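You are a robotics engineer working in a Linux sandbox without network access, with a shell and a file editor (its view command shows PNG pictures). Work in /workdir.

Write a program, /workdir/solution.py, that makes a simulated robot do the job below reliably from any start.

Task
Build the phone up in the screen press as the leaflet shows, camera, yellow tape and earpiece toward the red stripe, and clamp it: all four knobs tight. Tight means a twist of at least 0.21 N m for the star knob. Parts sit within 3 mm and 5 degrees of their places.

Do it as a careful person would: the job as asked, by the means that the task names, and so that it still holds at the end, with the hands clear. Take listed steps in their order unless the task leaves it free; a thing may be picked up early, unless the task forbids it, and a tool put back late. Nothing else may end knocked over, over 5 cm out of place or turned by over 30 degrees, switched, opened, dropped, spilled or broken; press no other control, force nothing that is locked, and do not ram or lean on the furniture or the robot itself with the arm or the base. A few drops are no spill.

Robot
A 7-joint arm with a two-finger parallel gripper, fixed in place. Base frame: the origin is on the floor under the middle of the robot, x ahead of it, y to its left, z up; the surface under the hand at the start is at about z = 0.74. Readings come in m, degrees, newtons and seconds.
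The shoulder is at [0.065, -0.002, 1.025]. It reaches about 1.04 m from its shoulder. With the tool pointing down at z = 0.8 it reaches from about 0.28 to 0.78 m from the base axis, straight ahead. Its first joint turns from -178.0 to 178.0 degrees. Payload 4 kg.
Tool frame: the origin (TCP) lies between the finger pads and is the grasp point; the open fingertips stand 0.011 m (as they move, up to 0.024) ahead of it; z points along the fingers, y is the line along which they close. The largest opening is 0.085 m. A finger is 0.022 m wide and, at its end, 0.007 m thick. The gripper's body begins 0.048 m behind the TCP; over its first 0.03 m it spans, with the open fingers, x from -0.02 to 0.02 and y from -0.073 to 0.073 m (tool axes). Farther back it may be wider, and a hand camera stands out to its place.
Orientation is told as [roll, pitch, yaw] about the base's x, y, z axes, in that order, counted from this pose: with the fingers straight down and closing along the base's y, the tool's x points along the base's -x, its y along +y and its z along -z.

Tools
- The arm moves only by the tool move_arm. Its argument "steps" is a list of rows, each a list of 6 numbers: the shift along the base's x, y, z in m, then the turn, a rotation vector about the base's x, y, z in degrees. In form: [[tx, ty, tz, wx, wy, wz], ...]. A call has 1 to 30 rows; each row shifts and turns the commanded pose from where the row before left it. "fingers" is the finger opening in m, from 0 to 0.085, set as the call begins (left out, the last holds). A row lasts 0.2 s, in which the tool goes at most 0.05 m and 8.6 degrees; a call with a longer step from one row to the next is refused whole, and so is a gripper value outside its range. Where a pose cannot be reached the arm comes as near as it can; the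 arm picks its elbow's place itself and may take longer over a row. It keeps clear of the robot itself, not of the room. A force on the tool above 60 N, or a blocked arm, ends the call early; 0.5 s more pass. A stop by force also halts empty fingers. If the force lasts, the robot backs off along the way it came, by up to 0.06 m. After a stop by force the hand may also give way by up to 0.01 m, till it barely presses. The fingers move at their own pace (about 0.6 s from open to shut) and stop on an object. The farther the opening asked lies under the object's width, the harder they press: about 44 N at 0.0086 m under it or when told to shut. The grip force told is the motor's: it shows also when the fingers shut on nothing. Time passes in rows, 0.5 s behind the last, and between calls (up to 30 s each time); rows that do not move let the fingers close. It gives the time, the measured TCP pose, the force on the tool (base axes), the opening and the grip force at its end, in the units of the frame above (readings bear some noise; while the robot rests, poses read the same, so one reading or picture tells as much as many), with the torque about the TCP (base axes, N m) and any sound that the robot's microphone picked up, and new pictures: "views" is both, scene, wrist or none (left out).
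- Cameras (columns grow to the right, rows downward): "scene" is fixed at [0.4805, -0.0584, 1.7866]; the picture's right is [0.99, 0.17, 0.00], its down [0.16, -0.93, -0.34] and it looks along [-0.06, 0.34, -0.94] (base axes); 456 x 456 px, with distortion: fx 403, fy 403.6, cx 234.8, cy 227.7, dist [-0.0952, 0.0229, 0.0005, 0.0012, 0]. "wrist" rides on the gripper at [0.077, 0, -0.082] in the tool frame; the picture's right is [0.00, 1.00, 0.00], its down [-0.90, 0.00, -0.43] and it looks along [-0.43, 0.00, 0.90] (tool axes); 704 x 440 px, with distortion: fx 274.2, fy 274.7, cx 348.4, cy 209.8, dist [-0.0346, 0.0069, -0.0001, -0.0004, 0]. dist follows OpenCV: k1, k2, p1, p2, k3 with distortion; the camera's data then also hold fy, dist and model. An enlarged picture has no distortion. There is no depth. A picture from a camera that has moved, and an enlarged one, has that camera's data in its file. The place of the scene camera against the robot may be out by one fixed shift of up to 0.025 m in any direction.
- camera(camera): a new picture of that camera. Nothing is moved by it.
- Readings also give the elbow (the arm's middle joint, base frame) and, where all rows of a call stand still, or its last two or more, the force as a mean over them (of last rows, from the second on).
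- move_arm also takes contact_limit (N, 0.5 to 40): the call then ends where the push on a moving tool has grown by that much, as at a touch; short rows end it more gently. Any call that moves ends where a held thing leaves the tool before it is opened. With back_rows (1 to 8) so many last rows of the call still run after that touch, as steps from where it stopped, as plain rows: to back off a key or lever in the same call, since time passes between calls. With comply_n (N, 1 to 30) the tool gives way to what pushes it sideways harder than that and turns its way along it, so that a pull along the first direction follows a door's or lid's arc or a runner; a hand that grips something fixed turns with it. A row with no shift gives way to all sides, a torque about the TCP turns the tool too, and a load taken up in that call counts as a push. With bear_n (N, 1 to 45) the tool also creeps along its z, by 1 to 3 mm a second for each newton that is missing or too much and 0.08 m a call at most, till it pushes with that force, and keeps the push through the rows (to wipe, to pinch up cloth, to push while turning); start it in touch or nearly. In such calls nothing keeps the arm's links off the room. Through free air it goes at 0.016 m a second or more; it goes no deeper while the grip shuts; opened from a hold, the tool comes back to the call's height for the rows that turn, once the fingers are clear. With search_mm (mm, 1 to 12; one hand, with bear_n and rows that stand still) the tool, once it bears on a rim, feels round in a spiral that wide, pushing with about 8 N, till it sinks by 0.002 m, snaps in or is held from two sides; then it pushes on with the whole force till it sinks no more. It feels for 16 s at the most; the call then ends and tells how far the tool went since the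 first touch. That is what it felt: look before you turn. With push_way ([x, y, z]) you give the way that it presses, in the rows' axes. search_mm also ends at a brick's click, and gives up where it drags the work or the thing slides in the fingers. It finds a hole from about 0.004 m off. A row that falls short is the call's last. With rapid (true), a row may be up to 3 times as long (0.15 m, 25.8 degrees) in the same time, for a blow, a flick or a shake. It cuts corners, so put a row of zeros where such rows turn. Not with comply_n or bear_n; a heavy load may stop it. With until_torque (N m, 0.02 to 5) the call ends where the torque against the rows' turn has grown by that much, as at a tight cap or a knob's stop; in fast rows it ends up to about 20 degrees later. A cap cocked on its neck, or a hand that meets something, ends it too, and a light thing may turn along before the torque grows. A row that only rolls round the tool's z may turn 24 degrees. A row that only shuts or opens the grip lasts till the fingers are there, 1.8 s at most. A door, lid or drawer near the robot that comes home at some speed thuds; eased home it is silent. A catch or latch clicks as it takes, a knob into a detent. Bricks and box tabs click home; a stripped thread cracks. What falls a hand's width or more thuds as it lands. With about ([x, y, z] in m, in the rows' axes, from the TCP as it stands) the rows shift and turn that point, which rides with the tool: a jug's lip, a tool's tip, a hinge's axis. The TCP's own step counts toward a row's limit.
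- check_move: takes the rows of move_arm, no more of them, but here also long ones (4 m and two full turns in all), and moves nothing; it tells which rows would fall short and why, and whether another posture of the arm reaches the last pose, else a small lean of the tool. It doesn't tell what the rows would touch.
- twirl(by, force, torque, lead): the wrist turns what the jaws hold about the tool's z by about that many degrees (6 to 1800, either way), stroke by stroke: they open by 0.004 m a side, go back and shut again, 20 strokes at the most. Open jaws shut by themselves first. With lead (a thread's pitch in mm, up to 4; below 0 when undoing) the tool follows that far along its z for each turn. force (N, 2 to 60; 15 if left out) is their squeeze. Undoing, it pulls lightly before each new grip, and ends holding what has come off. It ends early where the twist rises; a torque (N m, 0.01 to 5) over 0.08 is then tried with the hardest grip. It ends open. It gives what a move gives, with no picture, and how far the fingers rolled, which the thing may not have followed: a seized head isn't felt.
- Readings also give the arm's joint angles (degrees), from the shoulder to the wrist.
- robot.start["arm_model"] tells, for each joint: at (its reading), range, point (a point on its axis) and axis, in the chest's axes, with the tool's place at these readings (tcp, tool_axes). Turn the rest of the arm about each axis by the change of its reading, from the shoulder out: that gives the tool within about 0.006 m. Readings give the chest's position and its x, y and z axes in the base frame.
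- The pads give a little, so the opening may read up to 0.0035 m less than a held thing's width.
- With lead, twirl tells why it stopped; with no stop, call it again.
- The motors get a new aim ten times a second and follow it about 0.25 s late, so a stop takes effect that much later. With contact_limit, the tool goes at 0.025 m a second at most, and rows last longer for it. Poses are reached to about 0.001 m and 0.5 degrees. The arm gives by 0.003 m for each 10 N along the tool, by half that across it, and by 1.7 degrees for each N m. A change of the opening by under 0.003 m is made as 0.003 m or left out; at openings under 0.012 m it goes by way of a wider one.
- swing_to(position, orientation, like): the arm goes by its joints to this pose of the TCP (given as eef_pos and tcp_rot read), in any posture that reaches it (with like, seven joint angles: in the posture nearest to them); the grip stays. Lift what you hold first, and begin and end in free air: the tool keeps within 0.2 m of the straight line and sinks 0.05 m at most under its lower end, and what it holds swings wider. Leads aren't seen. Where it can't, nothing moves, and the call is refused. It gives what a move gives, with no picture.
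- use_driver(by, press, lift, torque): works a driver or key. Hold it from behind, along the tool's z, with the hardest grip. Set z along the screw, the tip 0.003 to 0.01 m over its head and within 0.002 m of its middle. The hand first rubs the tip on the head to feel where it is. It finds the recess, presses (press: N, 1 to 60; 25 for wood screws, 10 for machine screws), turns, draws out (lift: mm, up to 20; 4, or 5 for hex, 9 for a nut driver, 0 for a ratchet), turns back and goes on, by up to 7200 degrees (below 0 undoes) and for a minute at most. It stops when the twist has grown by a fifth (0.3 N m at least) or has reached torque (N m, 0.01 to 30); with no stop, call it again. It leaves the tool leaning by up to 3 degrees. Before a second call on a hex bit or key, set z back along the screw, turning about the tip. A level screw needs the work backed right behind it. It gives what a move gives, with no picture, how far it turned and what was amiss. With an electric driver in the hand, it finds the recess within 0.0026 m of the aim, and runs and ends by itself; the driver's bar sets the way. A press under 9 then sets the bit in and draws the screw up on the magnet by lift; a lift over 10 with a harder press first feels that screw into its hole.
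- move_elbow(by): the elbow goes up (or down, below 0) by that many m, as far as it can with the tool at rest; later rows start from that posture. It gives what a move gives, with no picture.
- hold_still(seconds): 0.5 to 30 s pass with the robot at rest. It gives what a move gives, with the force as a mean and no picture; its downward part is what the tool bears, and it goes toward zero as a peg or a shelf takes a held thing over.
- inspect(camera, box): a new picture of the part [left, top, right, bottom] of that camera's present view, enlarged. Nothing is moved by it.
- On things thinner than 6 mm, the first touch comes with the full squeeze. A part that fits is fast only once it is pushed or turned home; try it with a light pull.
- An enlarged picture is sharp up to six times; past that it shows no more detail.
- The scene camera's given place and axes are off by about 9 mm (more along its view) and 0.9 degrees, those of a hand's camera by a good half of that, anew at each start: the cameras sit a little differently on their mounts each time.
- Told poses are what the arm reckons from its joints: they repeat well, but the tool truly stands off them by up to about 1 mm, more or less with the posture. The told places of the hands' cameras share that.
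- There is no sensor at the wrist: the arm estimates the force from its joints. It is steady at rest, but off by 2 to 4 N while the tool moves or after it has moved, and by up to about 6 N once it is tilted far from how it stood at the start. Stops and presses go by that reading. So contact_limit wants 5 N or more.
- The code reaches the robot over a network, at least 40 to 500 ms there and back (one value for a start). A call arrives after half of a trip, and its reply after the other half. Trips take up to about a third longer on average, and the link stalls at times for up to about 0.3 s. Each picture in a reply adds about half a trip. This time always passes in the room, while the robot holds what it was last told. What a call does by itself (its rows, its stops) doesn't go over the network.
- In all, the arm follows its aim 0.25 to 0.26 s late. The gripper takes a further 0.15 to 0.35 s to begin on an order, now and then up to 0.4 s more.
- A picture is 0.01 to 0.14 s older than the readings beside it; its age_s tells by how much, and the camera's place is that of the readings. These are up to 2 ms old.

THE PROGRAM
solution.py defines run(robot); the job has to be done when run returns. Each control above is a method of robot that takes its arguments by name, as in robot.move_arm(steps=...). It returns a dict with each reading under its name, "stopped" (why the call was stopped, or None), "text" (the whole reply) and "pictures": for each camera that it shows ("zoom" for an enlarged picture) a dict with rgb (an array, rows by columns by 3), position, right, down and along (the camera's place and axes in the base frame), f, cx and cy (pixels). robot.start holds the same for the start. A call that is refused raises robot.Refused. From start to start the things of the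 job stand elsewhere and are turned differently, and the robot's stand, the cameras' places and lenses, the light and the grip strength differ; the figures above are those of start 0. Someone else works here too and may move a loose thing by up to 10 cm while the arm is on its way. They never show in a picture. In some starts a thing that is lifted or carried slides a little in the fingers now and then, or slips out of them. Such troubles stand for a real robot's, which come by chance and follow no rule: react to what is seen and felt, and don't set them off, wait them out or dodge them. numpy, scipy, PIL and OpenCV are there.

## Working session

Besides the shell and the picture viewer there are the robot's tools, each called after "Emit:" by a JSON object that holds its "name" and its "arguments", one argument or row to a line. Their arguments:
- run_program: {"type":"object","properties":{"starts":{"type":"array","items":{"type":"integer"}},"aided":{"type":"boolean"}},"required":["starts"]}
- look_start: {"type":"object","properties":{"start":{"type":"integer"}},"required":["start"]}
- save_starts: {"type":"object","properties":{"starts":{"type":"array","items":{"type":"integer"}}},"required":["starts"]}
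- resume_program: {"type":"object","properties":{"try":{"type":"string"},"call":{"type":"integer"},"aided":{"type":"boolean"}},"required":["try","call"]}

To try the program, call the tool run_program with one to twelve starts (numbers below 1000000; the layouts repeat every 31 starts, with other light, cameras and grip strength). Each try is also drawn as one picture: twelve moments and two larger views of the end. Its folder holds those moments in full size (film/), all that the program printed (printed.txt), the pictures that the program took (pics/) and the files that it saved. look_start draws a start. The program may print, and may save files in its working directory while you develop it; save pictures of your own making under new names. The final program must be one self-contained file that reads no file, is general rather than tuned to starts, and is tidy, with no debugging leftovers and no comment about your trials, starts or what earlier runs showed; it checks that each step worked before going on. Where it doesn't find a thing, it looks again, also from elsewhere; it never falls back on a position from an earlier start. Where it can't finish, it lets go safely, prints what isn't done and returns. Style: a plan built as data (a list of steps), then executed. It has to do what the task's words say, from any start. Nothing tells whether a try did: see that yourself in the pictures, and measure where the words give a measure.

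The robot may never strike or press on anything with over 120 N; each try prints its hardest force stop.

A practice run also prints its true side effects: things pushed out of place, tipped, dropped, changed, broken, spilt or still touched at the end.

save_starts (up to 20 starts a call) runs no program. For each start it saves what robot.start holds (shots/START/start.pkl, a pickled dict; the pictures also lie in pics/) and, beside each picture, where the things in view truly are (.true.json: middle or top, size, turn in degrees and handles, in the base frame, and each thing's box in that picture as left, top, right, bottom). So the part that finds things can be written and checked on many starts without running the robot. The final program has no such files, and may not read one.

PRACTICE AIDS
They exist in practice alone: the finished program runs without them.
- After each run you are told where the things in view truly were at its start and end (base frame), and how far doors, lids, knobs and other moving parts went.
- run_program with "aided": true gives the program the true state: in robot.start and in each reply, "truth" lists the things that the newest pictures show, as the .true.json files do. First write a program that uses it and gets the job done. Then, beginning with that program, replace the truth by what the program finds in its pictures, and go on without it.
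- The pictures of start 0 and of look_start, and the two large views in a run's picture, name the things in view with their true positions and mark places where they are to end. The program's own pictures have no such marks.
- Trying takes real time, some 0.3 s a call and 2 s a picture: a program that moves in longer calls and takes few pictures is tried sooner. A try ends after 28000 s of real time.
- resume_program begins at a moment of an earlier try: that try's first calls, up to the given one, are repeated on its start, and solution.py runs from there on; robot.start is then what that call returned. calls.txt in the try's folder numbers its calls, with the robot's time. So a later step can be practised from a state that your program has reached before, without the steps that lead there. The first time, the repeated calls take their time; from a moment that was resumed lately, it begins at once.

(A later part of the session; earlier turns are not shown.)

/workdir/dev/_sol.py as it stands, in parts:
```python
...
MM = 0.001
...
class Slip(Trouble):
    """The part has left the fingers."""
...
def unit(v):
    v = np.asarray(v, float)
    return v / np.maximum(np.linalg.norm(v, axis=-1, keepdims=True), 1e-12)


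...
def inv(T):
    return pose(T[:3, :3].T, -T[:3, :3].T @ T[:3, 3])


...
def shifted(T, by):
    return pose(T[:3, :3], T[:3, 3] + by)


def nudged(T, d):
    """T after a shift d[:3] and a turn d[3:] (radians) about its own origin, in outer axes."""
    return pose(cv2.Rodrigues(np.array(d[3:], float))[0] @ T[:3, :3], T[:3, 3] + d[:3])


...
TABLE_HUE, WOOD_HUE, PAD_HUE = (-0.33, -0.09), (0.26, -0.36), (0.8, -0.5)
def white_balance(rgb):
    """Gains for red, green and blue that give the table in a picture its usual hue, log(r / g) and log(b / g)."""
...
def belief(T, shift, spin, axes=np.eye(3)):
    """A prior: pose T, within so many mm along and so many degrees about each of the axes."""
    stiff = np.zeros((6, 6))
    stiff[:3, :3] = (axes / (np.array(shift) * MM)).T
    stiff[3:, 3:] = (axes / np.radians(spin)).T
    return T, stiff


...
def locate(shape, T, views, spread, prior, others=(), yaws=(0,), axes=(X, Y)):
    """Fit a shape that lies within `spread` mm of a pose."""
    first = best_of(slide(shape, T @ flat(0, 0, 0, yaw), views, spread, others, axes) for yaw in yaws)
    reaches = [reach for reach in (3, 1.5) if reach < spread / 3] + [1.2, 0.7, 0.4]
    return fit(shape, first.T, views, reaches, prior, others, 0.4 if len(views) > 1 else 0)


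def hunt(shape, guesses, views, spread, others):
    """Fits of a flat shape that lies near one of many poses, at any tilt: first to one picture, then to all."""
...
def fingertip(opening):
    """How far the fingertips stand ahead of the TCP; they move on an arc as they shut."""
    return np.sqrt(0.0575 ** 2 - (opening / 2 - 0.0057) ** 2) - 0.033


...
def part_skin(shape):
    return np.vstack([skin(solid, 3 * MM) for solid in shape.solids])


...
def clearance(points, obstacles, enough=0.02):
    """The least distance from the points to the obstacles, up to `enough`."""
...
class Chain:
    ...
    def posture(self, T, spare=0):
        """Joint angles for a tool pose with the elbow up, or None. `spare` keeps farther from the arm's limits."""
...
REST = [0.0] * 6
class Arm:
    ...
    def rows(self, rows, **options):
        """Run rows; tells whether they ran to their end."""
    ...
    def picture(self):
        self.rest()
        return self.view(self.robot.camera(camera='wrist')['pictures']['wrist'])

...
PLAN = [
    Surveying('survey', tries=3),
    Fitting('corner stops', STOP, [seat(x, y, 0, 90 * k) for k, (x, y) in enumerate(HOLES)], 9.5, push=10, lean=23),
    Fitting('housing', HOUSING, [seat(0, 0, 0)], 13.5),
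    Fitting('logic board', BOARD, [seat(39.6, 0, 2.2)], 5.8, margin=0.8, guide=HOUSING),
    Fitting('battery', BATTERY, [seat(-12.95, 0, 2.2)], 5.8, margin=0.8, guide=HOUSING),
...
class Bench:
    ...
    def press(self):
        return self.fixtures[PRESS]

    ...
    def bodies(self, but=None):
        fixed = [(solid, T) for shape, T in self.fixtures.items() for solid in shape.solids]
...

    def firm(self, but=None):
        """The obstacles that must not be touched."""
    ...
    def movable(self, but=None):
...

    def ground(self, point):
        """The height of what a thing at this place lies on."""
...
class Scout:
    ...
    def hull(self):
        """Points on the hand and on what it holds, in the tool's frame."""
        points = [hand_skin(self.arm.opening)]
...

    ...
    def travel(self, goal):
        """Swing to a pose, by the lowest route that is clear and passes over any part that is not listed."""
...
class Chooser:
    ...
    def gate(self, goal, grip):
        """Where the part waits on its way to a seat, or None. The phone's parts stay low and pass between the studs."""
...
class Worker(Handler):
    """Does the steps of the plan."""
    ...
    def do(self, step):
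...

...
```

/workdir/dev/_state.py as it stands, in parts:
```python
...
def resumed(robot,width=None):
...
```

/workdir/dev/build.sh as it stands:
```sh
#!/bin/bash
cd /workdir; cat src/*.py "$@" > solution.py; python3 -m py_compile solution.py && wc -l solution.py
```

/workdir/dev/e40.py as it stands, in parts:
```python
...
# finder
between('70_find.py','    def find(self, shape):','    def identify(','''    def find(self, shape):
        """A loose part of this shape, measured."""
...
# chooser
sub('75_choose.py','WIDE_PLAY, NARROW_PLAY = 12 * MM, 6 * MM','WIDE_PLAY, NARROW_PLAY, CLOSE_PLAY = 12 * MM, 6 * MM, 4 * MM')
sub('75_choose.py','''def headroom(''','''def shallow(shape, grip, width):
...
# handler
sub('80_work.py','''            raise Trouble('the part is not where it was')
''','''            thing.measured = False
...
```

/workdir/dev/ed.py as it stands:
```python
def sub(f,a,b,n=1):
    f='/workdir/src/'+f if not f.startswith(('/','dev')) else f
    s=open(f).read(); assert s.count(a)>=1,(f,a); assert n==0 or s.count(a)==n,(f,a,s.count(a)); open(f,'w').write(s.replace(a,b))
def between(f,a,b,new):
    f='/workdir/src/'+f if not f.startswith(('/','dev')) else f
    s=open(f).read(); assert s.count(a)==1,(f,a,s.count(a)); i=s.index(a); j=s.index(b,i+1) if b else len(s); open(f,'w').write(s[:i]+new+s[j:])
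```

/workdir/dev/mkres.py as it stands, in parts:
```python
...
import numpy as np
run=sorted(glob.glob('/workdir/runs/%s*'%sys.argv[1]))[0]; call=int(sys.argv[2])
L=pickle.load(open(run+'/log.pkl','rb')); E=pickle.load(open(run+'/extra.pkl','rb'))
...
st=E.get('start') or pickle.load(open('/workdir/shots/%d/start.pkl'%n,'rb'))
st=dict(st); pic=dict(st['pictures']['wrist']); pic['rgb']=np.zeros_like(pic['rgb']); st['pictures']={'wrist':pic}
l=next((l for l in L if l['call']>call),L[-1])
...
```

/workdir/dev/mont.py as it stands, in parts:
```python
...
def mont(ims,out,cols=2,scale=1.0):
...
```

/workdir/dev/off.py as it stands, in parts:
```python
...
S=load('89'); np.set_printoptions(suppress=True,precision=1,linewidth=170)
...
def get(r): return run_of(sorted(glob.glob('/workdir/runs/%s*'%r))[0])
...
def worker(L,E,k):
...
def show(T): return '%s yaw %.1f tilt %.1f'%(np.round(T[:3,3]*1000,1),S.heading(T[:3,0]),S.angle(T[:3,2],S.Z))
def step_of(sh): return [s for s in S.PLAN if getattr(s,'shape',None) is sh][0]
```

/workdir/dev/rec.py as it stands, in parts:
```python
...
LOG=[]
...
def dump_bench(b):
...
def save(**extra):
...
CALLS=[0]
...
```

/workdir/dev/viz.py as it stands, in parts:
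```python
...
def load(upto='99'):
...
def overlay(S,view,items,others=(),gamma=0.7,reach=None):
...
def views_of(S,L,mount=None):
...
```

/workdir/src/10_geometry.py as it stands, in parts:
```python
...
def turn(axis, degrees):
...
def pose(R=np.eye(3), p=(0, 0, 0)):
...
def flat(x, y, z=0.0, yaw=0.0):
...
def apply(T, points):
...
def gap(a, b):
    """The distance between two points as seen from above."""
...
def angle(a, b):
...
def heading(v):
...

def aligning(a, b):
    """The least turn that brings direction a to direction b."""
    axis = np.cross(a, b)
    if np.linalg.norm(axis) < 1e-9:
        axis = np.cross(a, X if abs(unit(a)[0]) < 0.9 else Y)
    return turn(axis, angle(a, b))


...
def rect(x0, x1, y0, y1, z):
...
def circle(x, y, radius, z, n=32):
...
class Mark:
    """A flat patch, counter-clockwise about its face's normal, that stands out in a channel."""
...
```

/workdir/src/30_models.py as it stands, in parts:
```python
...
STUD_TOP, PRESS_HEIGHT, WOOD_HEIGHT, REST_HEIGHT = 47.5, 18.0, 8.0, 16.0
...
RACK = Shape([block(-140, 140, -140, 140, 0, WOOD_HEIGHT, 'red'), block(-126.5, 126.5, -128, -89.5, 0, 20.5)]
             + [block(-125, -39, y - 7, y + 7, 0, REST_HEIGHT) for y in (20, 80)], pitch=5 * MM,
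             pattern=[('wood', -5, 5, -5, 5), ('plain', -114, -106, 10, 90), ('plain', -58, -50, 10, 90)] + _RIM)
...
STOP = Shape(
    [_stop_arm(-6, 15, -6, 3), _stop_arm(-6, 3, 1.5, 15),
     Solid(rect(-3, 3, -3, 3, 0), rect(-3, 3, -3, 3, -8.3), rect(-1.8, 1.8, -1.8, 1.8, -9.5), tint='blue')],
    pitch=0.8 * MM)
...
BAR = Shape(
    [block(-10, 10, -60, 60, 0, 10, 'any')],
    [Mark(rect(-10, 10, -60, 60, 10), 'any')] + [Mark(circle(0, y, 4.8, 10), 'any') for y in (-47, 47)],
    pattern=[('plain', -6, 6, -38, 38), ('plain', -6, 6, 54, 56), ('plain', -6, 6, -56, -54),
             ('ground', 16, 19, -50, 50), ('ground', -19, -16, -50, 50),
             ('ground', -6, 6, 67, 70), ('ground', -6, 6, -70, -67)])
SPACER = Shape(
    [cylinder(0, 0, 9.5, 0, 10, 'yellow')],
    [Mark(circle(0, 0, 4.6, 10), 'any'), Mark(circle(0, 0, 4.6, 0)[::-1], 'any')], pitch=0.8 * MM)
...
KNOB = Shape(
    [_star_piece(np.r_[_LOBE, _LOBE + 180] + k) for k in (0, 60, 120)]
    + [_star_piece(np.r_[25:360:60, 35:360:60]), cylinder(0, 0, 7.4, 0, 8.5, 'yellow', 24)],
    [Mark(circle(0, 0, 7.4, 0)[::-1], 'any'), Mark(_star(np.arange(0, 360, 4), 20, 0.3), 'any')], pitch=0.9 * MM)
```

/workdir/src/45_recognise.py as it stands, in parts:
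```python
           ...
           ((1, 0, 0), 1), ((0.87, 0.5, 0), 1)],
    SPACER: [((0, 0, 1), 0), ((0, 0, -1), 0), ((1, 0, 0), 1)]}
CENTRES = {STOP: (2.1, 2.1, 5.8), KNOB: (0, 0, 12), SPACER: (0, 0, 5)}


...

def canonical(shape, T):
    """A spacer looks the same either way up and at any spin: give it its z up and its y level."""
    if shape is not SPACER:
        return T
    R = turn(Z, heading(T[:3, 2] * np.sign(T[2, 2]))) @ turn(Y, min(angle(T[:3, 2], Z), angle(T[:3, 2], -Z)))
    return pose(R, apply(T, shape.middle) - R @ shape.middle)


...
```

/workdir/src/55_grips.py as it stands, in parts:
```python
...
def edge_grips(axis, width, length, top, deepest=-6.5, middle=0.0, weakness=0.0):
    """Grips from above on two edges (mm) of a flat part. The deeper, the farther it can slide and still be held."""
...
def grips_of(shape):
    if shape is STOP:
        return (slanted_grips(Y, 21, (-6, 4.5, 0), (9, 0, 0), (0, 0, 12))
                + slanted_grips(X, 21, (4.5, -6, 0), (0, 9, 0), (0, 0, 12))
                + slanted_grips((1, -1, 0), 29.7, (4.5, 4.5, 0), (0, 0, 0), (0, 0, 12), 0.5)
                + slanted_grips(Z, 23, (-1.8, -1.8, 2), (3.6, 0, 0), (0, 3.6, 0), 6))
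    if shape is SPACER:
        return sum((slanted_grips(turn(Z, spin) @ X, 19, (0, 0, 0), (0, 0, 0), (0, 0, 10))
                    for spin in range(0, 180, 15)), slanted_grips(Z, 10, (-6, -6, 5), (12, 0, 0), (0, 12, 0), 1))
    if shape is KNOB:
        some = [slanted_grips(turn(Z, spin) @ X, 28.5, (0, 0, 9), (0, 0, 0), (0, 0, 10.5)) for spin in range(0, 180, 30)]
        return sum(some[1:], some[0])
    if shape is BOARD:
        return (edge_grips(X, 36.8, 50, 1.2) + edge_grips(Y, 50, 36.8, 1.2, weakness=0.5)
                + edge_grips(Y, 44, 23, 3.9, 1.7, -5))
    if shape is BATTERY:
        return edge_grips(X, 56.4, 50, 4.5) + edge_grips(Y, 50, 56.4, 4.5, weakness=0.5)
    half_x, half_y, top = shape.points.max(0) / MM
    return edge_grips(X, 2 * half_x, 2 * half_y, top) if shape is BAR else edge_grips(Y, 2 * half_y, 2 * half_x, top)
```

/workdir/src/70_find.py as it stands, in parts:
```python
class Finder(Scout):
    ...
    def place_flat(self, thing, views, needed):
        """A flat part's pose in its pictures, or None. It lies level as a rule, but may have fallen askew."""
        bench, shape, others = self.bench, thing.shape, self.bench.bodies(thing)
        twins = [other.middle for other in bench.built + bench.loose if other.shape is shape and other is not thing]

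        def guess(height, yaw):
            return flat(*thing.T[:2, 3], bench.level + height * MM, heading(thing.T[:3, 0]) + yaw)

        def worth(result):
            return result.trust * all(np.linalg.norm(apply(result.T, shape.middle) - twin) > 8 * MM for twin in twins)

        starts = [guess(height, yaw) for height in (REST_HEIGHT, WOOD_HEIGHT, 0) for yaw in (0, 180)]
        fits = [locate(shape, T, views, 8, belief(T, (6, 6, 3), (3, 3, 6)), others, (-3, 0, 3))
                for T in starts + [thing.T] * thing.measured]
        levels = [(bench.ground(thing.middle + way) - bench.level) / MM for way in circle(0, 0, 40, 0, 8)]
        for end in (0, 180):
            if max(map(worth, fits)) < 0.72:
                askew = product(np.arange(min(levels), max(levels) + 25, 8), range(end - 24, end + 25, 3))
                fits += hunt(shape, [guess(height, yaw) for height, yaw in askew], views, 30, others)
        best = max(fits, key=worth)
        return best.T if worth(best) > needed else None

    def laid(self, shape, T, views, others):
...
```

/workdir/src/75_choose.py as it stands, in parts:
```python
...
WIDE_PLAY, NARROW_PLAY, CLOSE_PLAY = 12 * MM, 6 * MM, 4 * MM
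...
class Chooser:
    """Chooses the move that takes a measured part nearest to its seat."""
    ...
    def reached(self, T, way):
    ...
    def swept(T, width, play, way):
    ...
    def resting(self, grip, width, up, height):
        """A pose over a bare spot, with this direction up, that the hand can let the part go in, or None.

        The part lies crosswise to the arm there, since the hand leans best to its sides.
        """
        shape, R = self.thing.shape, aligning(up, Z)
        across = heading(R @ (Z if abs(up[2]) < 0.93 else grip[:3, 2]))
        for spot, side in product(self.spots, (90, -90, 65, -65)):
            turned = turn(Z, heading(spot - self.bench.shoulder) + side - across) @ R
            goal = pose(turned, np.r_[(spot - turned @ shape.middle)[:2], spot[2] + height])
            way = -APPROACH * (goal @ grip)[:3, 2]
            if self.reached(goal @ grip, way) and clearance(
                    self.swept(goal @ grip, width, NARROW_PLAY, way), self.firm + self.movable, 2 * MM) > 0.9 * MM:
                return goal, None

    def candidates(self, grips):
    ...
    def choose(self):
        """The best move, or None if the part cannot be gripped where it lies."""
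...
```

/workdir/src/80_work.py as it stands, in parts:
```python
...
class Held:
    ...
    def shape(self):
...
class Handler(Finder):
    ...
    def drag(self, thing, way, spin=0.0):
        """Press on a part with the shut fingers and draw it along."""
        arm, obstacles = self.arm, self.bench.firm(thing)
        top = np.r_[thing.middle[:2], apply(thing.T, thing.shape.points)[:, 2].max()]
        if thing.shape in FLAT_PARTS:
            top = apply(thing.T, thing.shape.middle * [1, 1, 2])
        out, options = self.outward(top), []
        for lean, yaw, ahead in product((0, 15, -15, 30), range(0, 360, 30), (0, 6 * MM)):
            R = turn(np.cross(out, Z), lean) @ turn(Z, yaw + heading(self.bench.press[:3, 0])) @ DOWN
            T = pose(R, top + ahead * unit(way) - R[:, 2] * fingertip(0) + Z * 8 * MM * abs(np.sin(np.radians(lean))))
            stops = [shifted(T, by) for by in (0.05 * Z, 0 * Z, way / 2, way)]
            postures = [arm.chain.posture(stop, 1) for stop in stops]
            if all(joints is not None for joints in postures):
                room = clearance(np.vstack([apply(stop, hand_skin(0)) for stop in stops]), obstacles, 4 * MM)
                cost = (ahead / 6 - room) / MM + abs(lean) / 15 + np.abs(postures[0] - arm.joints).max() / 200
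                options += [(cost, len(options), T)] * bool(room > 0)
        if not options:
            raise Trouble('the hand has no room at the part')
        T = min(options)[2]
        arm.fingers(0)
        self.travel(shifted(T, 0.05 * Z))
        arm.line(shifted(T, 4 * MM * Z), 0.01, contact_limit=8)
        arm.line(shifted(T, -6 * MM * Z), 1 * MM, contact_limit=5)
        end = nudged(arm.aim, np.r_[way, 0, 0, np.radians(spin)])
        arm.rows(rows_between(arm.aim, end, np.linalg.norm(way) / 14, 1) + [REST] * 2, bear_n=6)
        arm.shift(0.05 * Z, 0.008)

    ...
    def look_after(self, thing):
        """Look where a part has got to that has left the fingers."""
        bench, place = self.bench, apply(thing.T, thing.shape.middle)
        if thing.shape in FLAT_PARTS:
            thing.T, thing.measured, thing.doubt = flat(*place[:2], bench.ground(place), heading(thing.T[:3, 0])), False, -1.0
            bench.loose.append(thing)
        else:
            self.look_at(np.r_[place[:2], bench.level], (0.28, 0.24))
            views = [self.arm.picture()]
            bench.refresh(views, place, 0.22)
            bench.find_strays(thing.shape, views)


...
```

```bash
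cd /workdir && cp -r src old/src_059 && cd dev && sed -i 's/SQUEEZE/0.009/' t9.py && cat > e50.py <<'EOF'
from ed import *
sub('30_models.py',"""    [Mark(rect(-10, 10, -60, 60, 10), 'any')] + [Mark(circle(0, y, 4.8, 10), 'any') for y in (-47, 47)],
""","""    [Mark(ring[::way], 'any') for z, way in ((10, 1), (0, -1))
     for ring in (rect(-10, 10, -60, 60, z), circle(0, -47, 4.8, z), circle(0, 47, 4.8, z))],
""")
sub('45_recognise.py',"""    SPACER: [((0, 0, 1), 0), ((0, 0, -1), 0), ((1, 0, 0), 1)]}
CENTRES = {STOP: (2.1, 2.1, 5.8), KNOB: (0, 0, 12), SPACER: (0, 0, 5)}
""","""    SPACER: [((0, 0, 1), 0), ((0, 0, -1), 0), ((1, 0, 0), 1)],
    BAR: [((0, 0, 1), 0), ((0, 0, -1), 0), ((1, 0, 0), 1)]}
CENTRES = {STOP: (2.1, 2.1, 5.8), KNOB: (0, 0, 12), SPACER: (0, 0, 5), BAR: (0, 0, 5)}
""")
sub('45_recognise.py',"""def canonical(shape, T):""",'''def lies(shape):
    """The ways in which a flat part may lie on a level top, as poses about the spot under its middle."""
    turns = [turn(Y, roll) for roll in (0, 90, 45, -45)] if shape is BAR else [turn(Z, 0), turn(Z, 180)]
    return [pose(R, -np.r_[R[:2] @ shape.middle, (shape.points @ R[2]).min()]) for R in turns]


def canonical(shape, T):''')
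sub('55_grips.py',"""    half_x, half_y, top = shape.points.max(0) / MM
    return edge_grips(X, 2 * half_x, 2 * half_y, top) if shape is BAR else edge_grips(Y, 2 * half_y, 2 * half_x, top)
""","""    if shape is BAR:
        upright, sides = edge_grips(X, 10, 120, 20, 2), [pose(turn(Y, 90 * k), (-0.01 * k, 0, 0.005)) for k in (1, -1)]
        return sum((replace(upright, poses=side @ upright.poses) for side in sides), edge_grips(X, 20, 120, 10))
    half_x, half_y, top = shape.points.max(0) / MM
    return edge_grips(Y, 2 * half_y, 2 * half_x, top)
""")
sub('75_choose.py',"""            if self.reached(goal @ grip, way) and clearance(
                    self.swept(goal @ grip, width, NARROW_PLAY, way), self.firm + self.movable, 2 * MM) > 0.9 * MM:
                return goal, None
""","""            if self.reached(goal @ grip, way):
                points = np.vstack([self.swept(goal @ grip, width, NARROW_PLAY, way),
                                    apply(goal, part_skin(shape)) + 2 * MM * Z])
                if clearance(points, self.firm + self.movable, 2 * MM) > 0.9 * MM:
                    return goal, None
""")
sub('80_work.py',"""            top = apply(thing.T, thing.shape.middle * [1, 1, 2])
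""","""            top = thing.middle + Z / (2 * np.abs(thing.T[2, :3]) / np.ptp(thing.shape.points, axis=0)).max()
""")
sub('80_work.py',"""            thing.T, thing.measured, thing.doubt = flat(*place[:2], bench.ground(place), heading(thing.T[:3, 0])), False, -1.0
""","""            thing.T, thing.measured, thing.doubt = flat(*place[:2], bench.ground(place), yaw_of(thing.T)), False, -1.0
""")
sub('10_geometry.py',"""def aligning(a, b):""","""def yaw_of(T):
    return heading(T[:3, 1]) - 90


def aligning(a, b):""")
between('70_find.py',"        def guess(height, yaw):","        best = max(fits","""        def guess(height, yaw):
            return flat(*thing.middle[:2], bench.level + height * MM, yaw_of(thing.T) + yaw)

        def worth(result):
            middle = apply(result.T, shape.middle)
            taken = middle[2] < bench.ground(middle) - 2 * MM or any(np.linalg.norm(middle - twin) < 8 * MM for twin in twins)
            return 0 if taken else result.trust

        starts = [guess(height, yaw) for height in (REST_HEIGHT, WOOD_HEIGHT, 0) for yaw in (0, 180)]
        fits = [locate(shape, T, views, 8, belief(T, (6, 6, 3), (3, 3, 6)), others, (-3, 0, 3))
                for T in starts + [thing.T] * thing.measured]
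        levels = [(bench.ground(thing.middle + way) - bench.level) / MM for way in circle(0, 0, 40, 0, 8)]
        for lie in lies(shape):
            if max(map(worth, fits)) < 0.72:
                askew = product(np.arange(min(levels), max(levels) + 25, 8), range(-24, 25, 3))
                fits += hunt(shape, [guess(height, yaw) @ lie for height, yaw in askew], views, 30, others)
""")
EOF
python3 e50.py && cd .. && cat > dev/o20.py <<'EOF'
import sys; sys.path.insert(0,'dev')
from off import *
L,E=get('059_start17')
for k in (168,169,172,173,198,199): print(k,L[k]['tag'],L[k]['call'],[(n,show(T),m) for n,T,m in L[k]['bench']['loose'] if n=='BAR'])
ims=[]
for ks,need in (((168,169),.7),((168,169,170),.55),((172,173),.7),((172,173,174,175),.55),((198,199),.7),((198,199,200),.55)):
    w=worker(L,E,ks[0]); b=w.bench
    th=min((t for t in b.loose if t.shape is S.BAR),key=lambda t:S.gap(t.middle,L[ks[0]]['T'][:3,3]) if ks[0]>190 else S.gap(t.middle,b.press[:3,3]))
    V=views_of(S,[L[k] for k in ks]); t=time.time(); T=w.place_flat(th,V,need)
    print(ks,'%.1fs'%(time.time()-t),None if T is None else (show(T),S.apply(T,S.BAR.middle)*1e3))
    if T is not None:
        ims+=[overlay(S,v,[(S.BAR,T)],b.bodies(th),reach=0.7) for v in V[:3]]
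        th.T,th.measured=T,True; t=time.time(); m=S.Chooser(w.arm.chain,b,th,step_of(S.BAR)).choose()
        print('   move %.1fs'%(time.time()-t),m and (m.width,m.play,S.angle((T@m.grip)[:3,2],-S.Z),S.angle((m.goal@m.grip)[:3,2],-S.Z),show(m.goal),S.apply(m.grip,S.fingertip(m.width)*S.Z)*1e3,m.goal[2,:3]*100))
mont(ims,'dev/m.png',3)
EOF
python3 dev/o20.py
```

```text
168 examine_flat 571 [('BAR', '[522.  220.  756.6] yaw 135.0 tilt 0.0', False), ('BAR', '[415.5 313.9 756.6] yaw -40.5 tilt 0.0', False)]
169 examine_flat 574 [('BAR', '[522.  220.  756.6] yaw 135.0 tilt 0.0', False), ('BAR', '[415.5 313.9 756.6] yaw -40.5 tilt 0.0', False)]
172 examine_flat 583 [('BAR', '[522.  220.  756.6] yaw 135.0 tilt 0.0', False), ('BAR', '[355.5 337.9 778.7] yaw -45.0 tilt 0.0', False)]
173 examine_flat 586 [('BAR', '[522.  220.  756.6] yaw 135.0 tilt 0.0', False), ('BAR', '[355.5 337.9 778.7] yaw -45.0 tilt 0.0', False)]
198 examine_flat 672 [('BAR', '[420.  124.  756.6] yaw -135.0 tilt 0.0', False)]
199 examine_flat 675 [('BAR', '[420.  124.  756.6] yaw -135.0 tilt 0.0', False)]
(168, 169) 6.1s ('[401.9 310.9 768.9] yaw 137.6 tilt 95.4', array([405.4, 307.3, 768.4]))
   move 0.4s (np.float64(0.01), 0.006, np.float64(5.3851512768319205), np.float64(51.10615366982242), '[580.6  96.8 770.5] yaw -94.5 tilt 140.1', array([1.5, 0. , 5. ]), array([-62.8,  13.2, -76.7]))
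(168, 169, 170) 6.7s ('[402.6 310.1 767.9] yaw -57.9 tilt 89.3', array([406.1, 306.5, 768. ]))
   move 0.2s (np.float64(0.01), 0.006, np.float64(0.683376547117563), np.float64(51.10615366982242), '[580.6  96.8 770.5] yaw -94.5 tilt 140.1', array([1.5, 0. , 5. ]), array([-62.8,  13.2, -76.7]))
(172, 173) 10.1s None
(172, 173, 174, 175) 13.1s None
(198, 199) 8.6s None
(198, 199, 200) 10.6s None
```

View /workdir/dev/m.png

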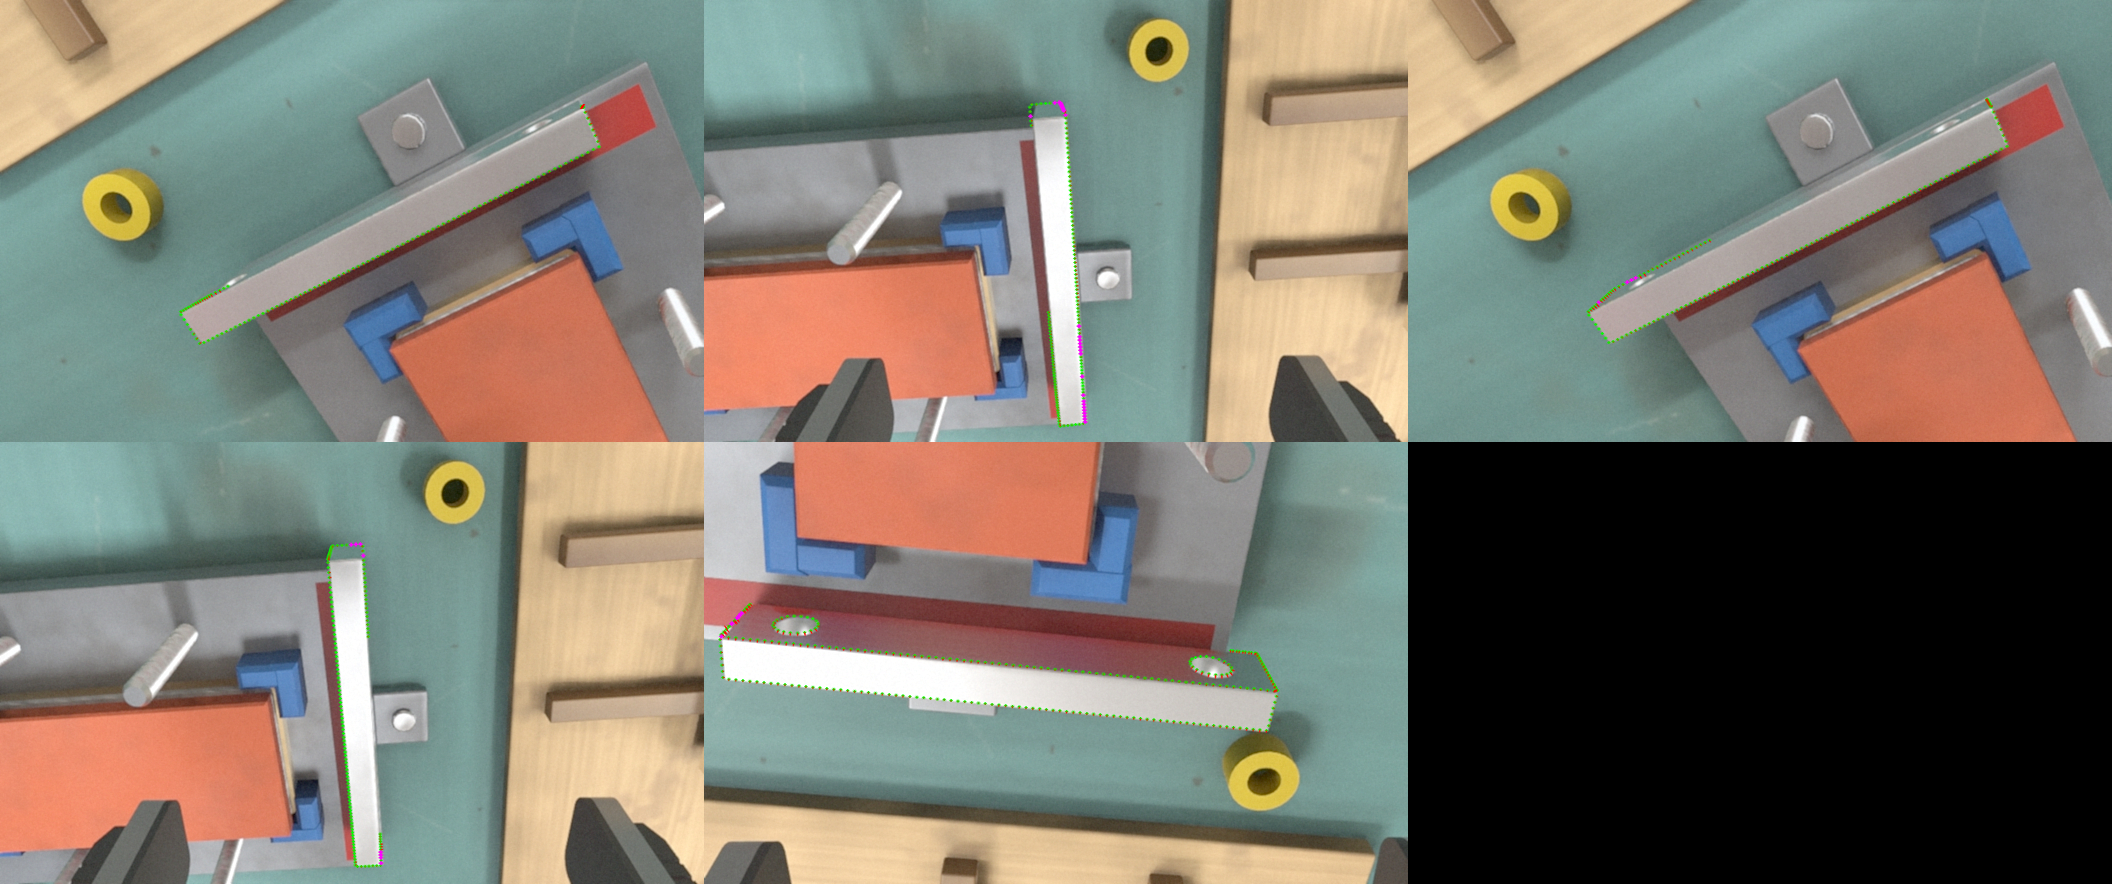

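```bash
cd /workdir/dev && cat > e51.py <<'EOF'
from ed import *
sub('30_models.py',"""    [Mark(ring[::way], 'any') for z, way in ((10, 1), (0, -1))
     for ring in (rect(-10, 10, -60, 60, z), circle(0, -47, 4.8, z), circle(0, 47, 4.8, z))],
""","""    [Mark(ring[::way], 'any') for z, way in ((10, 1), (0, -1))
     for ring in (rect(-10, 10, -60, 60, z), rect(-60, 60, 0, 10, 10 * way)[:, [2, 0, 1]],
                  circle(0, -47, 4.8, z), circle(0, 47, 4.8, z))],
""")
EOF
python3 e51.py && cat > t12.py <<'EOF'

# stress: the harness drops bars on the way
RNG=np.random.default_rng(SEED); DROPS=[0]
_bring=Worker.bring
def bring(self,move):
    r=RNG; sh=self.held.shape; arm=self.arm
    if sh is BAR and DROPS[0]<NDROP and r.random()<0.8:
        DROPS[0]+=1; u=r.uniform(0.15,1.0)
        G=move.gate@inv(self.held.T); home=apply(self.bench.fixtures[RACK],[-0.082,0.05,0.06]); way=unit((G[:3,3]-home)*[1,1,0])
        T=pose(G[:3,:3],home+(G[:3,3]-home)*u); T=nudged(T,np.r_[r.normal(0,0.008,2),0,0,0,np.radians(r.normal(0,20)*(1-u*.7))])
        T=nudged(T,np.r_[0,0,0,T[:3,1]*np.radians(r.normal(0,6))+T[:3,0]*np.radians(r.normal(0,4))])
        pts=self.hull(); obs=self.bench.firm()+self.bench.movable()
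        while min(clearance(apply(shifted(T,way*k),pts),obs) for k in (-.03,-.015,0,.015,.03))<0.012: T=shifted(T,0.004*Z)
        if arm.chain.posture(T) is None: return _bring(self,move)
        self.travel(shifted(T,-0.03*way))
        print('STRESS drop #%d'%CALLS[0],'u %.2f'%u,show(inv(self.bench.press)@T@self.held.T))
        arm.rows([np.r_[way*0.02,0,0,0].tolist()]*3,fingers=self.held.width+0.006); arm.rows([REST],fingers=0.011)
        raise Slip('stress')
    return _bring(self,move)
Worker.bring=bring
_ef=Worker.examine_flat
def examine_flat(self,thing):
    n=len(LOG); ok=_ef(self,thing); self.arm.picture()
    tr=[t for t in self.arm.robot.truth or [] if 'bar' in t['name']]
    LOG[n]['case']=dict(last=len(LOG)-2,ok=ok,T=thing.T,truth=tr)
    print('   EST',ok,thing.middle*1e3,'TRUE',[(np.array(t['centre'])*1e3,t.get('yaw')) for t in tr]); return ok
Worker.examine_flat=examine_flat
def run(robot):
    w=resumed(robot); t0=_time.time()
    try:
        w.do(replace(PLAN[7])); print('DONE')
    except Exception:
        import traceback; print('CRASH',traceback.format_exc()[-600:])
    finally:
        save(bench=dump_bench(w.bench),mount=w.arm.mount,offset=w.arm.offset,camera=w.arm.camera); print('t',w.arm.reading['t'],'real',_time.time()-t0); print('\n'*3000)
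EOF
cd .. && python3 dev/o20.py && python3 dev/mkres.py 059_start17 528 && echo "SEED,NDROP=1,8" > dev/seed.py && dev/build.sh dev/rec.py dev/_state.py dev/seed.py dev/t12.py; grep -n "gains" dev/_state.py | cut -c1-80
```

```text
168 examine_flat 571 [('BAR', '[522.  220.  756.6] yaw 135.0 tilt 0.0', False), ('BAR', '[415.5 313.9 756.6] yaw -40.5 tilt 0.0', False)]
169 examine_flat 574 [('BAR', '[522.  220.  756.6] yaw 135.0 tilt 0.0', False), ('BAR', '[415.5 313.9 756.6] yaw -40.5 tilt 0.0', False)]
172 examine_flat 583 [('BAR', '[522.  220.  756.6] yaw 135.0 tilt 0.0', False), ('BAR', '[355.5 337.9 778.7] yaw -45.0 tilt 0.0', False)]
173 examine_flat 586 [('BAR', '[522.  220.  756.6] yaw 135.0 tilt 0.0', False), ('BAR', '[355.5 337.9 778.7] yaw -45.0 tilt 0.0', False)]
198 examine_flat 672 [('BAR', '[420.  124.  756.6] yaw -135.0 tilt 0.0', False)]
199 examine_flat 675 [('BAR', '[420.  124.  756.6] yaw -135.0 tilt 0.0', False)]
(168, 169) 6.3s ('[401.9 310.7 769.2] yaw 134.7 tilt 94.9', array([405.4, 307.1, 768.7]))
   move 0.4s (np.float64(0.01), 0.006, np.float64(4.932793717179712), np.float64(51.10615366982242), '[580.6  96.8 770.5] yaw -94.5 tilt 140.1', array([1.5, 0. , 5. ]), array([-62.8,  13.2, -76.7]))
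(168, 169, 170) 7.1s ('[402.6 310.2 768.2] yaw -78.9 tilt 89.7', array([406.1, 306.6, 768.2]))
   move 0.2s (np.float64(0.01), 0.006, np.float64(0.3710175771233181), np.float64(51.10615366982242), '[580.6  96.8 770.5] yaw -94.5 tilt 140.1', array([1.5, 0. , 5. ]), array([-62.8,  13.2, -76.7]))
(172, 173) 12.2s None
(172, 173, 174, 175) 16.9s None
(198, 199) 12.2s None
(198, 199, 200) 13.8s None
examine_flat 529 None ['STOP', 'STOP', 'STOP', 'STOP', 'HOUSING', 'BOARD', 'BATTERY', 'SCREEN', 'PAD'] ['BAR', 'BAR', 'KNOB', 'KNOB', 'KNOB', 'KNOB', 'SPACER', 'SPACER', 'SPACER', 'SPACER']
2576 solution.py
```

```bash
cd /workdir && python3 - <<'EOF'
import sys; sys.path.insert(0,'dev')
from ed import *
sub('/workdir/dev/mkres.py',"pic['rgb']=np.zeros_like(pic['rgb']);","pic['rgb']=plainly(pic['rgb']);")
sub('/workdir/dev/mkres.py',"run=sorted(","""sys.path.insert(0,'/workdir/dev'); from viz import load; S=load('89')
def plainly(rgb):
    g=S.white_balance(rgb); c=np.exp([S.TABLE_HUE[0],0,S.TABLE_HUE[1]])/g*g[1]*180-6; out=np.zeros_like(rgb)+np.uint8(np.round(c)); print(g,S.white_balance(out)); return out
run=sorted(""")
EOF
python3 dev/mkres.py 059_start17 528 && dev/build.sh dev/rec.py dev/_state.py dev/seed.py dev/t12.py
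```

```text
[1.0832871 1.0408108 1.       ] [1.0832871 1.0408108 1.       ]
examine_flat 529 None ['STOP', 'STOP', 'STOP', 'STOP', 'HOUSING', 'BOARD', 'BATTERY', 'SCREEN', 'PAD'] ['BAR', 'BAR', 'KNOB', 'KNOB', 'KNOB', 'KNOB', 'SPACER', 'SPACER', 'SPACER', 'SPACER']
2576 solution.py
```

Emit:
{"name": "resume_program", "arguments": {
  "try": "059_start17",
  "call": 528,
  "aided": true
}}

```text
start 17: the program ran to its end; ended at 2674 s after 669 calls; force stops 0; side effects: none; picture: runs/060_start17/film.png
truly, at the start (base frame, m): gold phone housing middle [0.104, 0.428, 0.76], turned -44.0 degrees; blue logic board middle [0.019, 0.551, 0.758], turned -44.0 degrees; flat phone battery middle [0.095, 0.63, 0.758], turned -44.0 degrees; new phone screen middle [0.166, 0.493, 0.758], turned -44.0 degrees; orange pressure pad middle [0.229, 0.558, 0.76], turned -44.0 degrees; blue corner stop middle [0.338, 0.485, 0.751], turned -80.0 degrees; blue corner stop middle [0.239, 0.282, 0.751], turned -113.0 degrees; blue corner stop middle [0.479, 0.094, 0.754], turned -78.0 degrees; blue corner stop middle [0.614, -0.032, 0.746], turned -144.0 degrees; clamp bar middle [0.482, 0.26, 0.761], turned -45.0 degrees; clamp bar middle [0.522, 0.221, 0.761], turned -45.0 degrees; yellow spacer middle [0.206, 0.349, 0.745], turned -83.0 degrees; yellow spacer middle [0.662, -0.009, 0.745], turned -18.0 degrees; yellow spacer middle [0.647, 0.278, 0.745], turned 58.0 degrees; yellow spacer middle [0.483, 0.332, 0.745], turned 137.0 degrees; star knob middle [0.453, 0.448, 0.75], turned -46.0 degrees
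truly, at the end (base frame, m): gold phone housing middle [0.333, 0.36, 0.762], turned -45.0 degrees; orange pressure pad middle [0.332, 0.36, 0.774], turned 135.0 degrees; blue corner stop middle [0.356, 0.297, 0.761], turned -134.0 degrees; blue corner stop middle [0.309, 0.424, 0.76], turned 45.0 degrees; blue corner stop middle [0.395, 0.338, 0.76], turned -45.0 degrees; blue corner stop middle [0.269, 0.384, 0.76], turned 135.0 degrees; clamp bar middle [0.41, 0.296, 0.757], turned 117.0 degrees; clamp bar middle [0.354, 0.338, 0.783], turned -45.0 degrees; yellow spacer middle [0.206, 0.349, 0.745], turned -83.0 degrees; yellow spacer middle [0.662, -0.009, 0.745], turned -18.0 degrees; yellow spacer middle [0.647, 0.278, 0.745], turned 58.0 degrees; yellow spacer middle [0.505, 0.463, 0.745], turned 79.0 degrees; star knob middle [0.453, 0.448, 0.75], turned -46.0 degrees; star knob middle [0.728, 0.237, 0.75], turned -34.0 degrees; star knob middle [0.295, 0.203, 0.75], turned -108.0 degrees; star knob middle [0.718, 0.066, 0.75], turned 46.0 degrees
```

```bash
cd /workdir; grep -v '^$' runs/060_start17/printed.txt | grep -vE '^ (sight|settle|lower|measure|look_after|let_go)' | cut -c1-200 | head -120
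```

```text
 examine_flat #536 p2 BAR True [483.  260.3 756.6] yaw -45.1 tilt 0.0 0.95
   EST True [482.99 260.25 761.61] TRUE [(array([482., 260., 761.]), -45.0), (array([522., 221., 761.]), -45.0)]
 choose #537 p3 w20+12 0>0 seat
 regard #548 p5 0.96 [0.49 0.1  0.   0.   0.03 0.03]
 pick #550 p5 op 20.0 grip 27
   #551 swing_to {} -> the held thing left the tool; the commanded pose is now the measured one [389.4 306.5 846.3] F [0.8, -0.7, -0.2] M [-0.05, 0.03, -0.15] op 11.3  
clamp bars: the part slipped out of the fingers; trying again
 examine_flat #575 p12 BAR True [405.9 298.8 756.2] yaw -72.5 tilt 78.1 0.26
   EST True [409.34 295.35 757.2 ] TRUE [(array([409., 295., 757.]), 110.0), (array([522., 221., 761.]), -45.0)]
 choose #576 p13 w10+12 13>51 down [580.6  96.8 770.5] yaw -94.5 tilt 140.1
clamp bars: the part is not in the fingers; trying again
 examine_flat #603 p19 BAR True [515.6 227.2 744.2] yaw -44.9 tilt 38.7 0.26
   EST True [517.85 224.94 748.13] TRUE [(array([409., 295., 757.]), 113.0), (array([522., 221., 761.]), -45.0)]
 choose #604 p20 none
clamp bars: the hand has no room at the part; trying again
 examine_flat #626 p28 BAR True [521.2 222.6 748.6] yaw 135.0 tilt 0.0 0.70
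   EST True [521.19 222.59 753.61] TRUE [(array([409., 295., 757.]), 113.0), (array([522., 221., 761.]), -45.0)]
 choose #627 p29 none
clamp bars: the hand has no room at the part; trying again
 examine_flat #652 p38 BAR False [521.2 234.6 756.6] yaw -52.0 tilt 0.0 0.75
   EST False [521.19 234.59 761.61] TRUE [(array([409., 295., 757.]), 113.0), (array([522., 221., 761.]), -45.0)]
 examine_flat #660 p42 BAR True [522.2 220.6 756.6] yaw 135.0 tilt 0.0 0.88
   EST True [522.24 220.62 761.61] TRUE [(array([409., 295., 757.]), 113.0), (array([522., 221., 761.]), -45.0)]
 choose #661 p43 w20+12 0>0 seat
 regard #672 p45 0.95 [ 0.24  0.21  0.   -0.    0.01  0.08]
 pick #674 p45 op 20.0 grip 28
STRESS drop #675 u 0.62 [101.5  13.4  47.7] yaw 6.2 tilt 4.5
clamp bars: stress; trying again
 examine_flat #689 p48 BAR True [442.4 287.7 740.6] yaw 137.2 tilt 0.0 0.94
   EST True [442.41 287.65 745.61] TRUE [(array([410., 296., 757.]), 115.0), (array([442., 287., 745.]), -43.0)]
 choose #690 p49 w20+6 0>0 seat
   #697 move_arm {'contact_limit': 8} -> stopped in row 7: the force on the tool changed by as much as was asked; the commanded pose now lies on the row's line, as far along as the tool got [453.  297
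clamp bars: the fingers met something on their way to the part; trying again
 examine_flat #707 p53 BAR True [441.9 288.2 740.9] yaw 137.0 tilt 11.3 0.47
   EST True [442.57 287.49 745.78] TRUE [(array([409., 295., 757.]), 114.0), (array([443., 287., 745.]), -43.0)]
 choose #708 p54 w20+4 11>0 seat
 regard #720 p56 SLID 0.85 [-0.46  0.62  1.97  0.11 -0.63  0.23]
 pick #722 p56 op 20.0 grip 29
STRESS drop #724 u 0.54 [118.2  19.9  39.5] yaw -9.8 tilt 1.5
clamp bars: stress; trying again
 examine_flat #738 p59 BAR True [439.6 282.3 740.6] yaw -51.1 tilt 0.0 0.95
   EST True [439.58 282.35 745.61] TRUE [(array([409., 295., 757.]), 114.0), (array([439., 282., 745.]), 129.0)]
 choose #739 p60 none
   #744 move_arm {'contact_limit': 5} -> stopped in row 9: the force on the tool changed by as much as was asked; the commanded pose now lies on the row's line, as far along as the tool got [438.9 282
   #745 move_arm {'bear_n': 6} -> None [421.4 264.9 773.7] F [2.8, 1.4, 5.6] M [0.06, 0.15, -0.07] op 0.0  
 dislodge #746 p60 
 examine_flat #755 p63 BAR True [422.2 265.  740.6] yaw -51.1 tilt 0.0 0.91
   EST True [422.24 264.97 745.61] TRUE [(array([409., 295., 757.]), 114.0), (array([422., 265., 745.]), 129.0)]
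 choose #756 p64 w20+6 0>0 seat
   #763 move_arm {'contact_limit': 8} -> stopped in row 6: the force on the tool changed by as much as was asked; the commanded pose now lies on the row's line, as far along as the tool got [392.3 238
clamp bars: the fingers met something on their way to the part; trying again
 examine_flat #773 p68 BAR True [423.4 264.3 740.6] yaw -50.8 tilt 0.0 0.81
   EST True [423.4  264.3  745.61] TRUE [(array([411., 296., 757.]), 120.0), (array([423., 264., 745.]), 129.0)]
 choose #774 p69 w20+4 0>0 seat
 regard #786 p71 0.89 [-0.53  0.18  0.   -0.    0.02  0.28]
 pick #788 p71 op 20.0 grip 31
STRESS drop #789 u 0.56 [146.2  19.   42.6] yaw -22.9 tilt 2.0
clamp bars: stress; trying again
 examine_flat #803 p74 BAR True [446.2 297.8 740.6] yaw 141.2 tilt 0.0 0.92
   EST True [446.22 297.83 745.61] TRUE [(array([412., 298., 757.]), 111.0), (array([446., 298., 745.]), 141.0)]
 choose #804 p75 w20+12 0>0 seat
   #810 move_arm {'contact_limit': 10} -> stopped in row 3: the force on the tool changed by as much as was asked; the commanded pose now lies on the row's line, as far along as the tool got [447.1 29
   #811 move_arm {'contact_limit': 8} -> stopped in row 4: the force on the tool changed by as much as was asked; the commanded pose now lies on the row's line, as far along as the tool got [446.2 297
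clamp bars: the fingers met something on their way to the part; trying again
 examine_flat #821 p79 BAR True [448.  296.2 740.6] yaw 138.7 tilt 0.0 0.76
   EST True [447.99 296.25 745.61] TRUE [(array([412., 296., 758.]), 130.0), (array([447., 296., 745.]), 139.0)]
 choose #822 p80 w20+12 0>0 seat
   #828 move_arm {'contact_limit': 10} -> stopped in row 4: the force on the tool changed by as much as was asked; the commanded pose now lies on the row's line, as far along as the tool got [466.8 31
   #829 move_arm {'contact_limit': 8} -> stopped in row 4: the force on the tool changed by as much as was asked; the commanded pose now lies on the row's line, as far along as the tool got [466.5 314
clamp bars: the fingers met something on their way to the part; trying again
 examine_flat #839 p84 BAR True [447.7 296.4 740.8] yaw -41.2 tilt 2.1 0.89
   EST True [447.84 296.27 745.79] TRUE [(array([412., 297., 757.]), 121.0), (array([447., 296., 745.]), 139.0)]
 choose #840 p85 w20+6 2>0 seat
   #847 move_arm {'contact_limit': 8} -> stopped in row 4: the force on the tool changed by as much as was asked; the commanded pose now lies on the row's line, as far along as the tool got [458.4 306
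clamp bars: the fingers met something on their way to the part; trying again
 examine_flat #857 p89 BAR True [447.8 296.4 740.6] yaw -41.3 tilt 0.0 0.80
   EST True [447.81 296.45 745.61] TRUE [(array([412., 298., 757.]), 120.0), (array([447., 296., 745.]), 139.0)]
 choose #858 p90 w20+4 0>0 seat
clamp bars: the fingers met something on their way to the part; trying again
 examine_flat #875 p94 BAR True [447.8 296.6 741.2] yaw -41.2 tilt 2.2 0.89
   EST True [447.96 296.49 746.15] TRUE [(array([412., 297., 757.]), 120.0), (array([447., 296., 745.]), 139.0)]
 choose #876 p95 w20+12 2>0 seat
   #883 move_arm {'contact_limit': 8} -> stopped in row 4: the force on the tool changed by as much as was asked; the commanded pose now lies on the row's line, as far along as the tool got [466.5 314
clamp bars: the fingers met something on their way to the part; trying again
 examine_flat #893 p99 BAR True [447.9 296.3 740.6] yaw 138.7 tilt 0.0 0.79
   EST True [447.87 296.29 745.61] TRUE [(array([412., 297., 757.]), 120.0), (array([447., 296., 745.]), 139.0)]
 choose #894 p100 w20+4 0>0 seat
clamp bars: the fingers met something on their way to the part; trying again
 examine_flat #911 p104 BAR True [447.9 296.4 740.9] yaw 138.8 tilt 2.1 0.89
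   EST True [448.05 296.29 745.86] TRUE [(array([411., 296., 757.]), 120.0), (array([447., 296., 745.]), 139.0)]
 choose #912 p105 w20+6 2>0 seat
   #919 move_arm {'contact_limit': 8} -> stopped in row 5: the force on the tool changed by as much as was asked; the commanded pose now lies on the row's line, as far along as the tool got [446.5 290
clamp bars: the fingers met something on their way to the part; trying again
 examine_flat #929 p109 BAR True [448.3 296.  741.1] yaw 138.8 tilt 2.2 0.74
   EST True [448.45 295.9  746.05] TRUE [(array([411., 296., 757.]), 120.0), (array([447., 296., 745.]), 139.0)]
 choose #930 p110 w20+6 2>0 seat
   #937 move_arm {'contact_limit': 8} -> stopped in row 4: the force on the tool changed by as much as was asked; the commanded pose now lies on the row's line, as far along as the tool got [459.8 305
clamp bars: the fingers met something on their way to the part; trying again
 examine_flat #947 p114 BAR True [448.3 296.  741.2] yaw 138.8 tilt 2.4 0.79
   EST True [448.51 295.83 746.23] TRUE [(array([411., 296., 757.]), 120.0), (array([447., 296., 745.]), 139.0)]
 choose #948 p115 w20+6 2>0 seat
   #955 move_arm {'contact_limit': 8} -> stopped in row 4: the force on the tool changed by as much as was asked; the commanded pose now lies on the row's line, as far along as the tool got [467.4 314
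clamp bars: the fingers met something on their way to the part; trying again
 examine_flat #965 p119 BAR True [448.5 295.8 740.6] yaw 138.8 tilt 0.0 0.89
   EST True [448.5  295.8  745.61] TRUE [(array([411., 296., 757.]), 120.0), (array([447., 296., 745.]), 139.0)]
 choose #966 p120 w20+4 0>0 seat
 regard #978 p122 0.95 [ 0.24  0.21 -0.   -0.   -0.01  0.02]
 pick #980 p122 op 20.0 grip 30
STRESS drop #981 u 0.97 [20.3 11.6 64.2] yaw 172.8 tilt 8.5
clamp bars: stress; trying again
 examine_flat #1007 p129 BAR True [339.1 376.2 778.5] yaw 135.0 tilt 1.0 0.97
   EST True [339.13 376.1  783.54] TRUE [(array([410., 296., 757.]), 117.0), (array([339., 376., 783.]), -45.0)]
 choose #1008 p130 w20+12 1>0 seat
 regard #1019 p132 0.97 [-0.11  0.17 -0.   -0.   -0.01 -0.26]
 pick #1021 p132 op 20.0 grip 27
 regard #1025 p133 0.95 [ 0.01  0.06  0.   -0.01  0.01  0.1 ]
 regard #1028 p135 0.95 [-0.04 -0.01  0.   -0.    0.    0.02]
 regard #1044 p137 0.96 [ 0.03 -0.02  0.   -0.01  0.02  0.07]
 inspect #1056 p141 True
 examine_flat #1102 p157 BAR False [430.  114.  756.6] yaw 45.0 tilt 0.0 0.36
```

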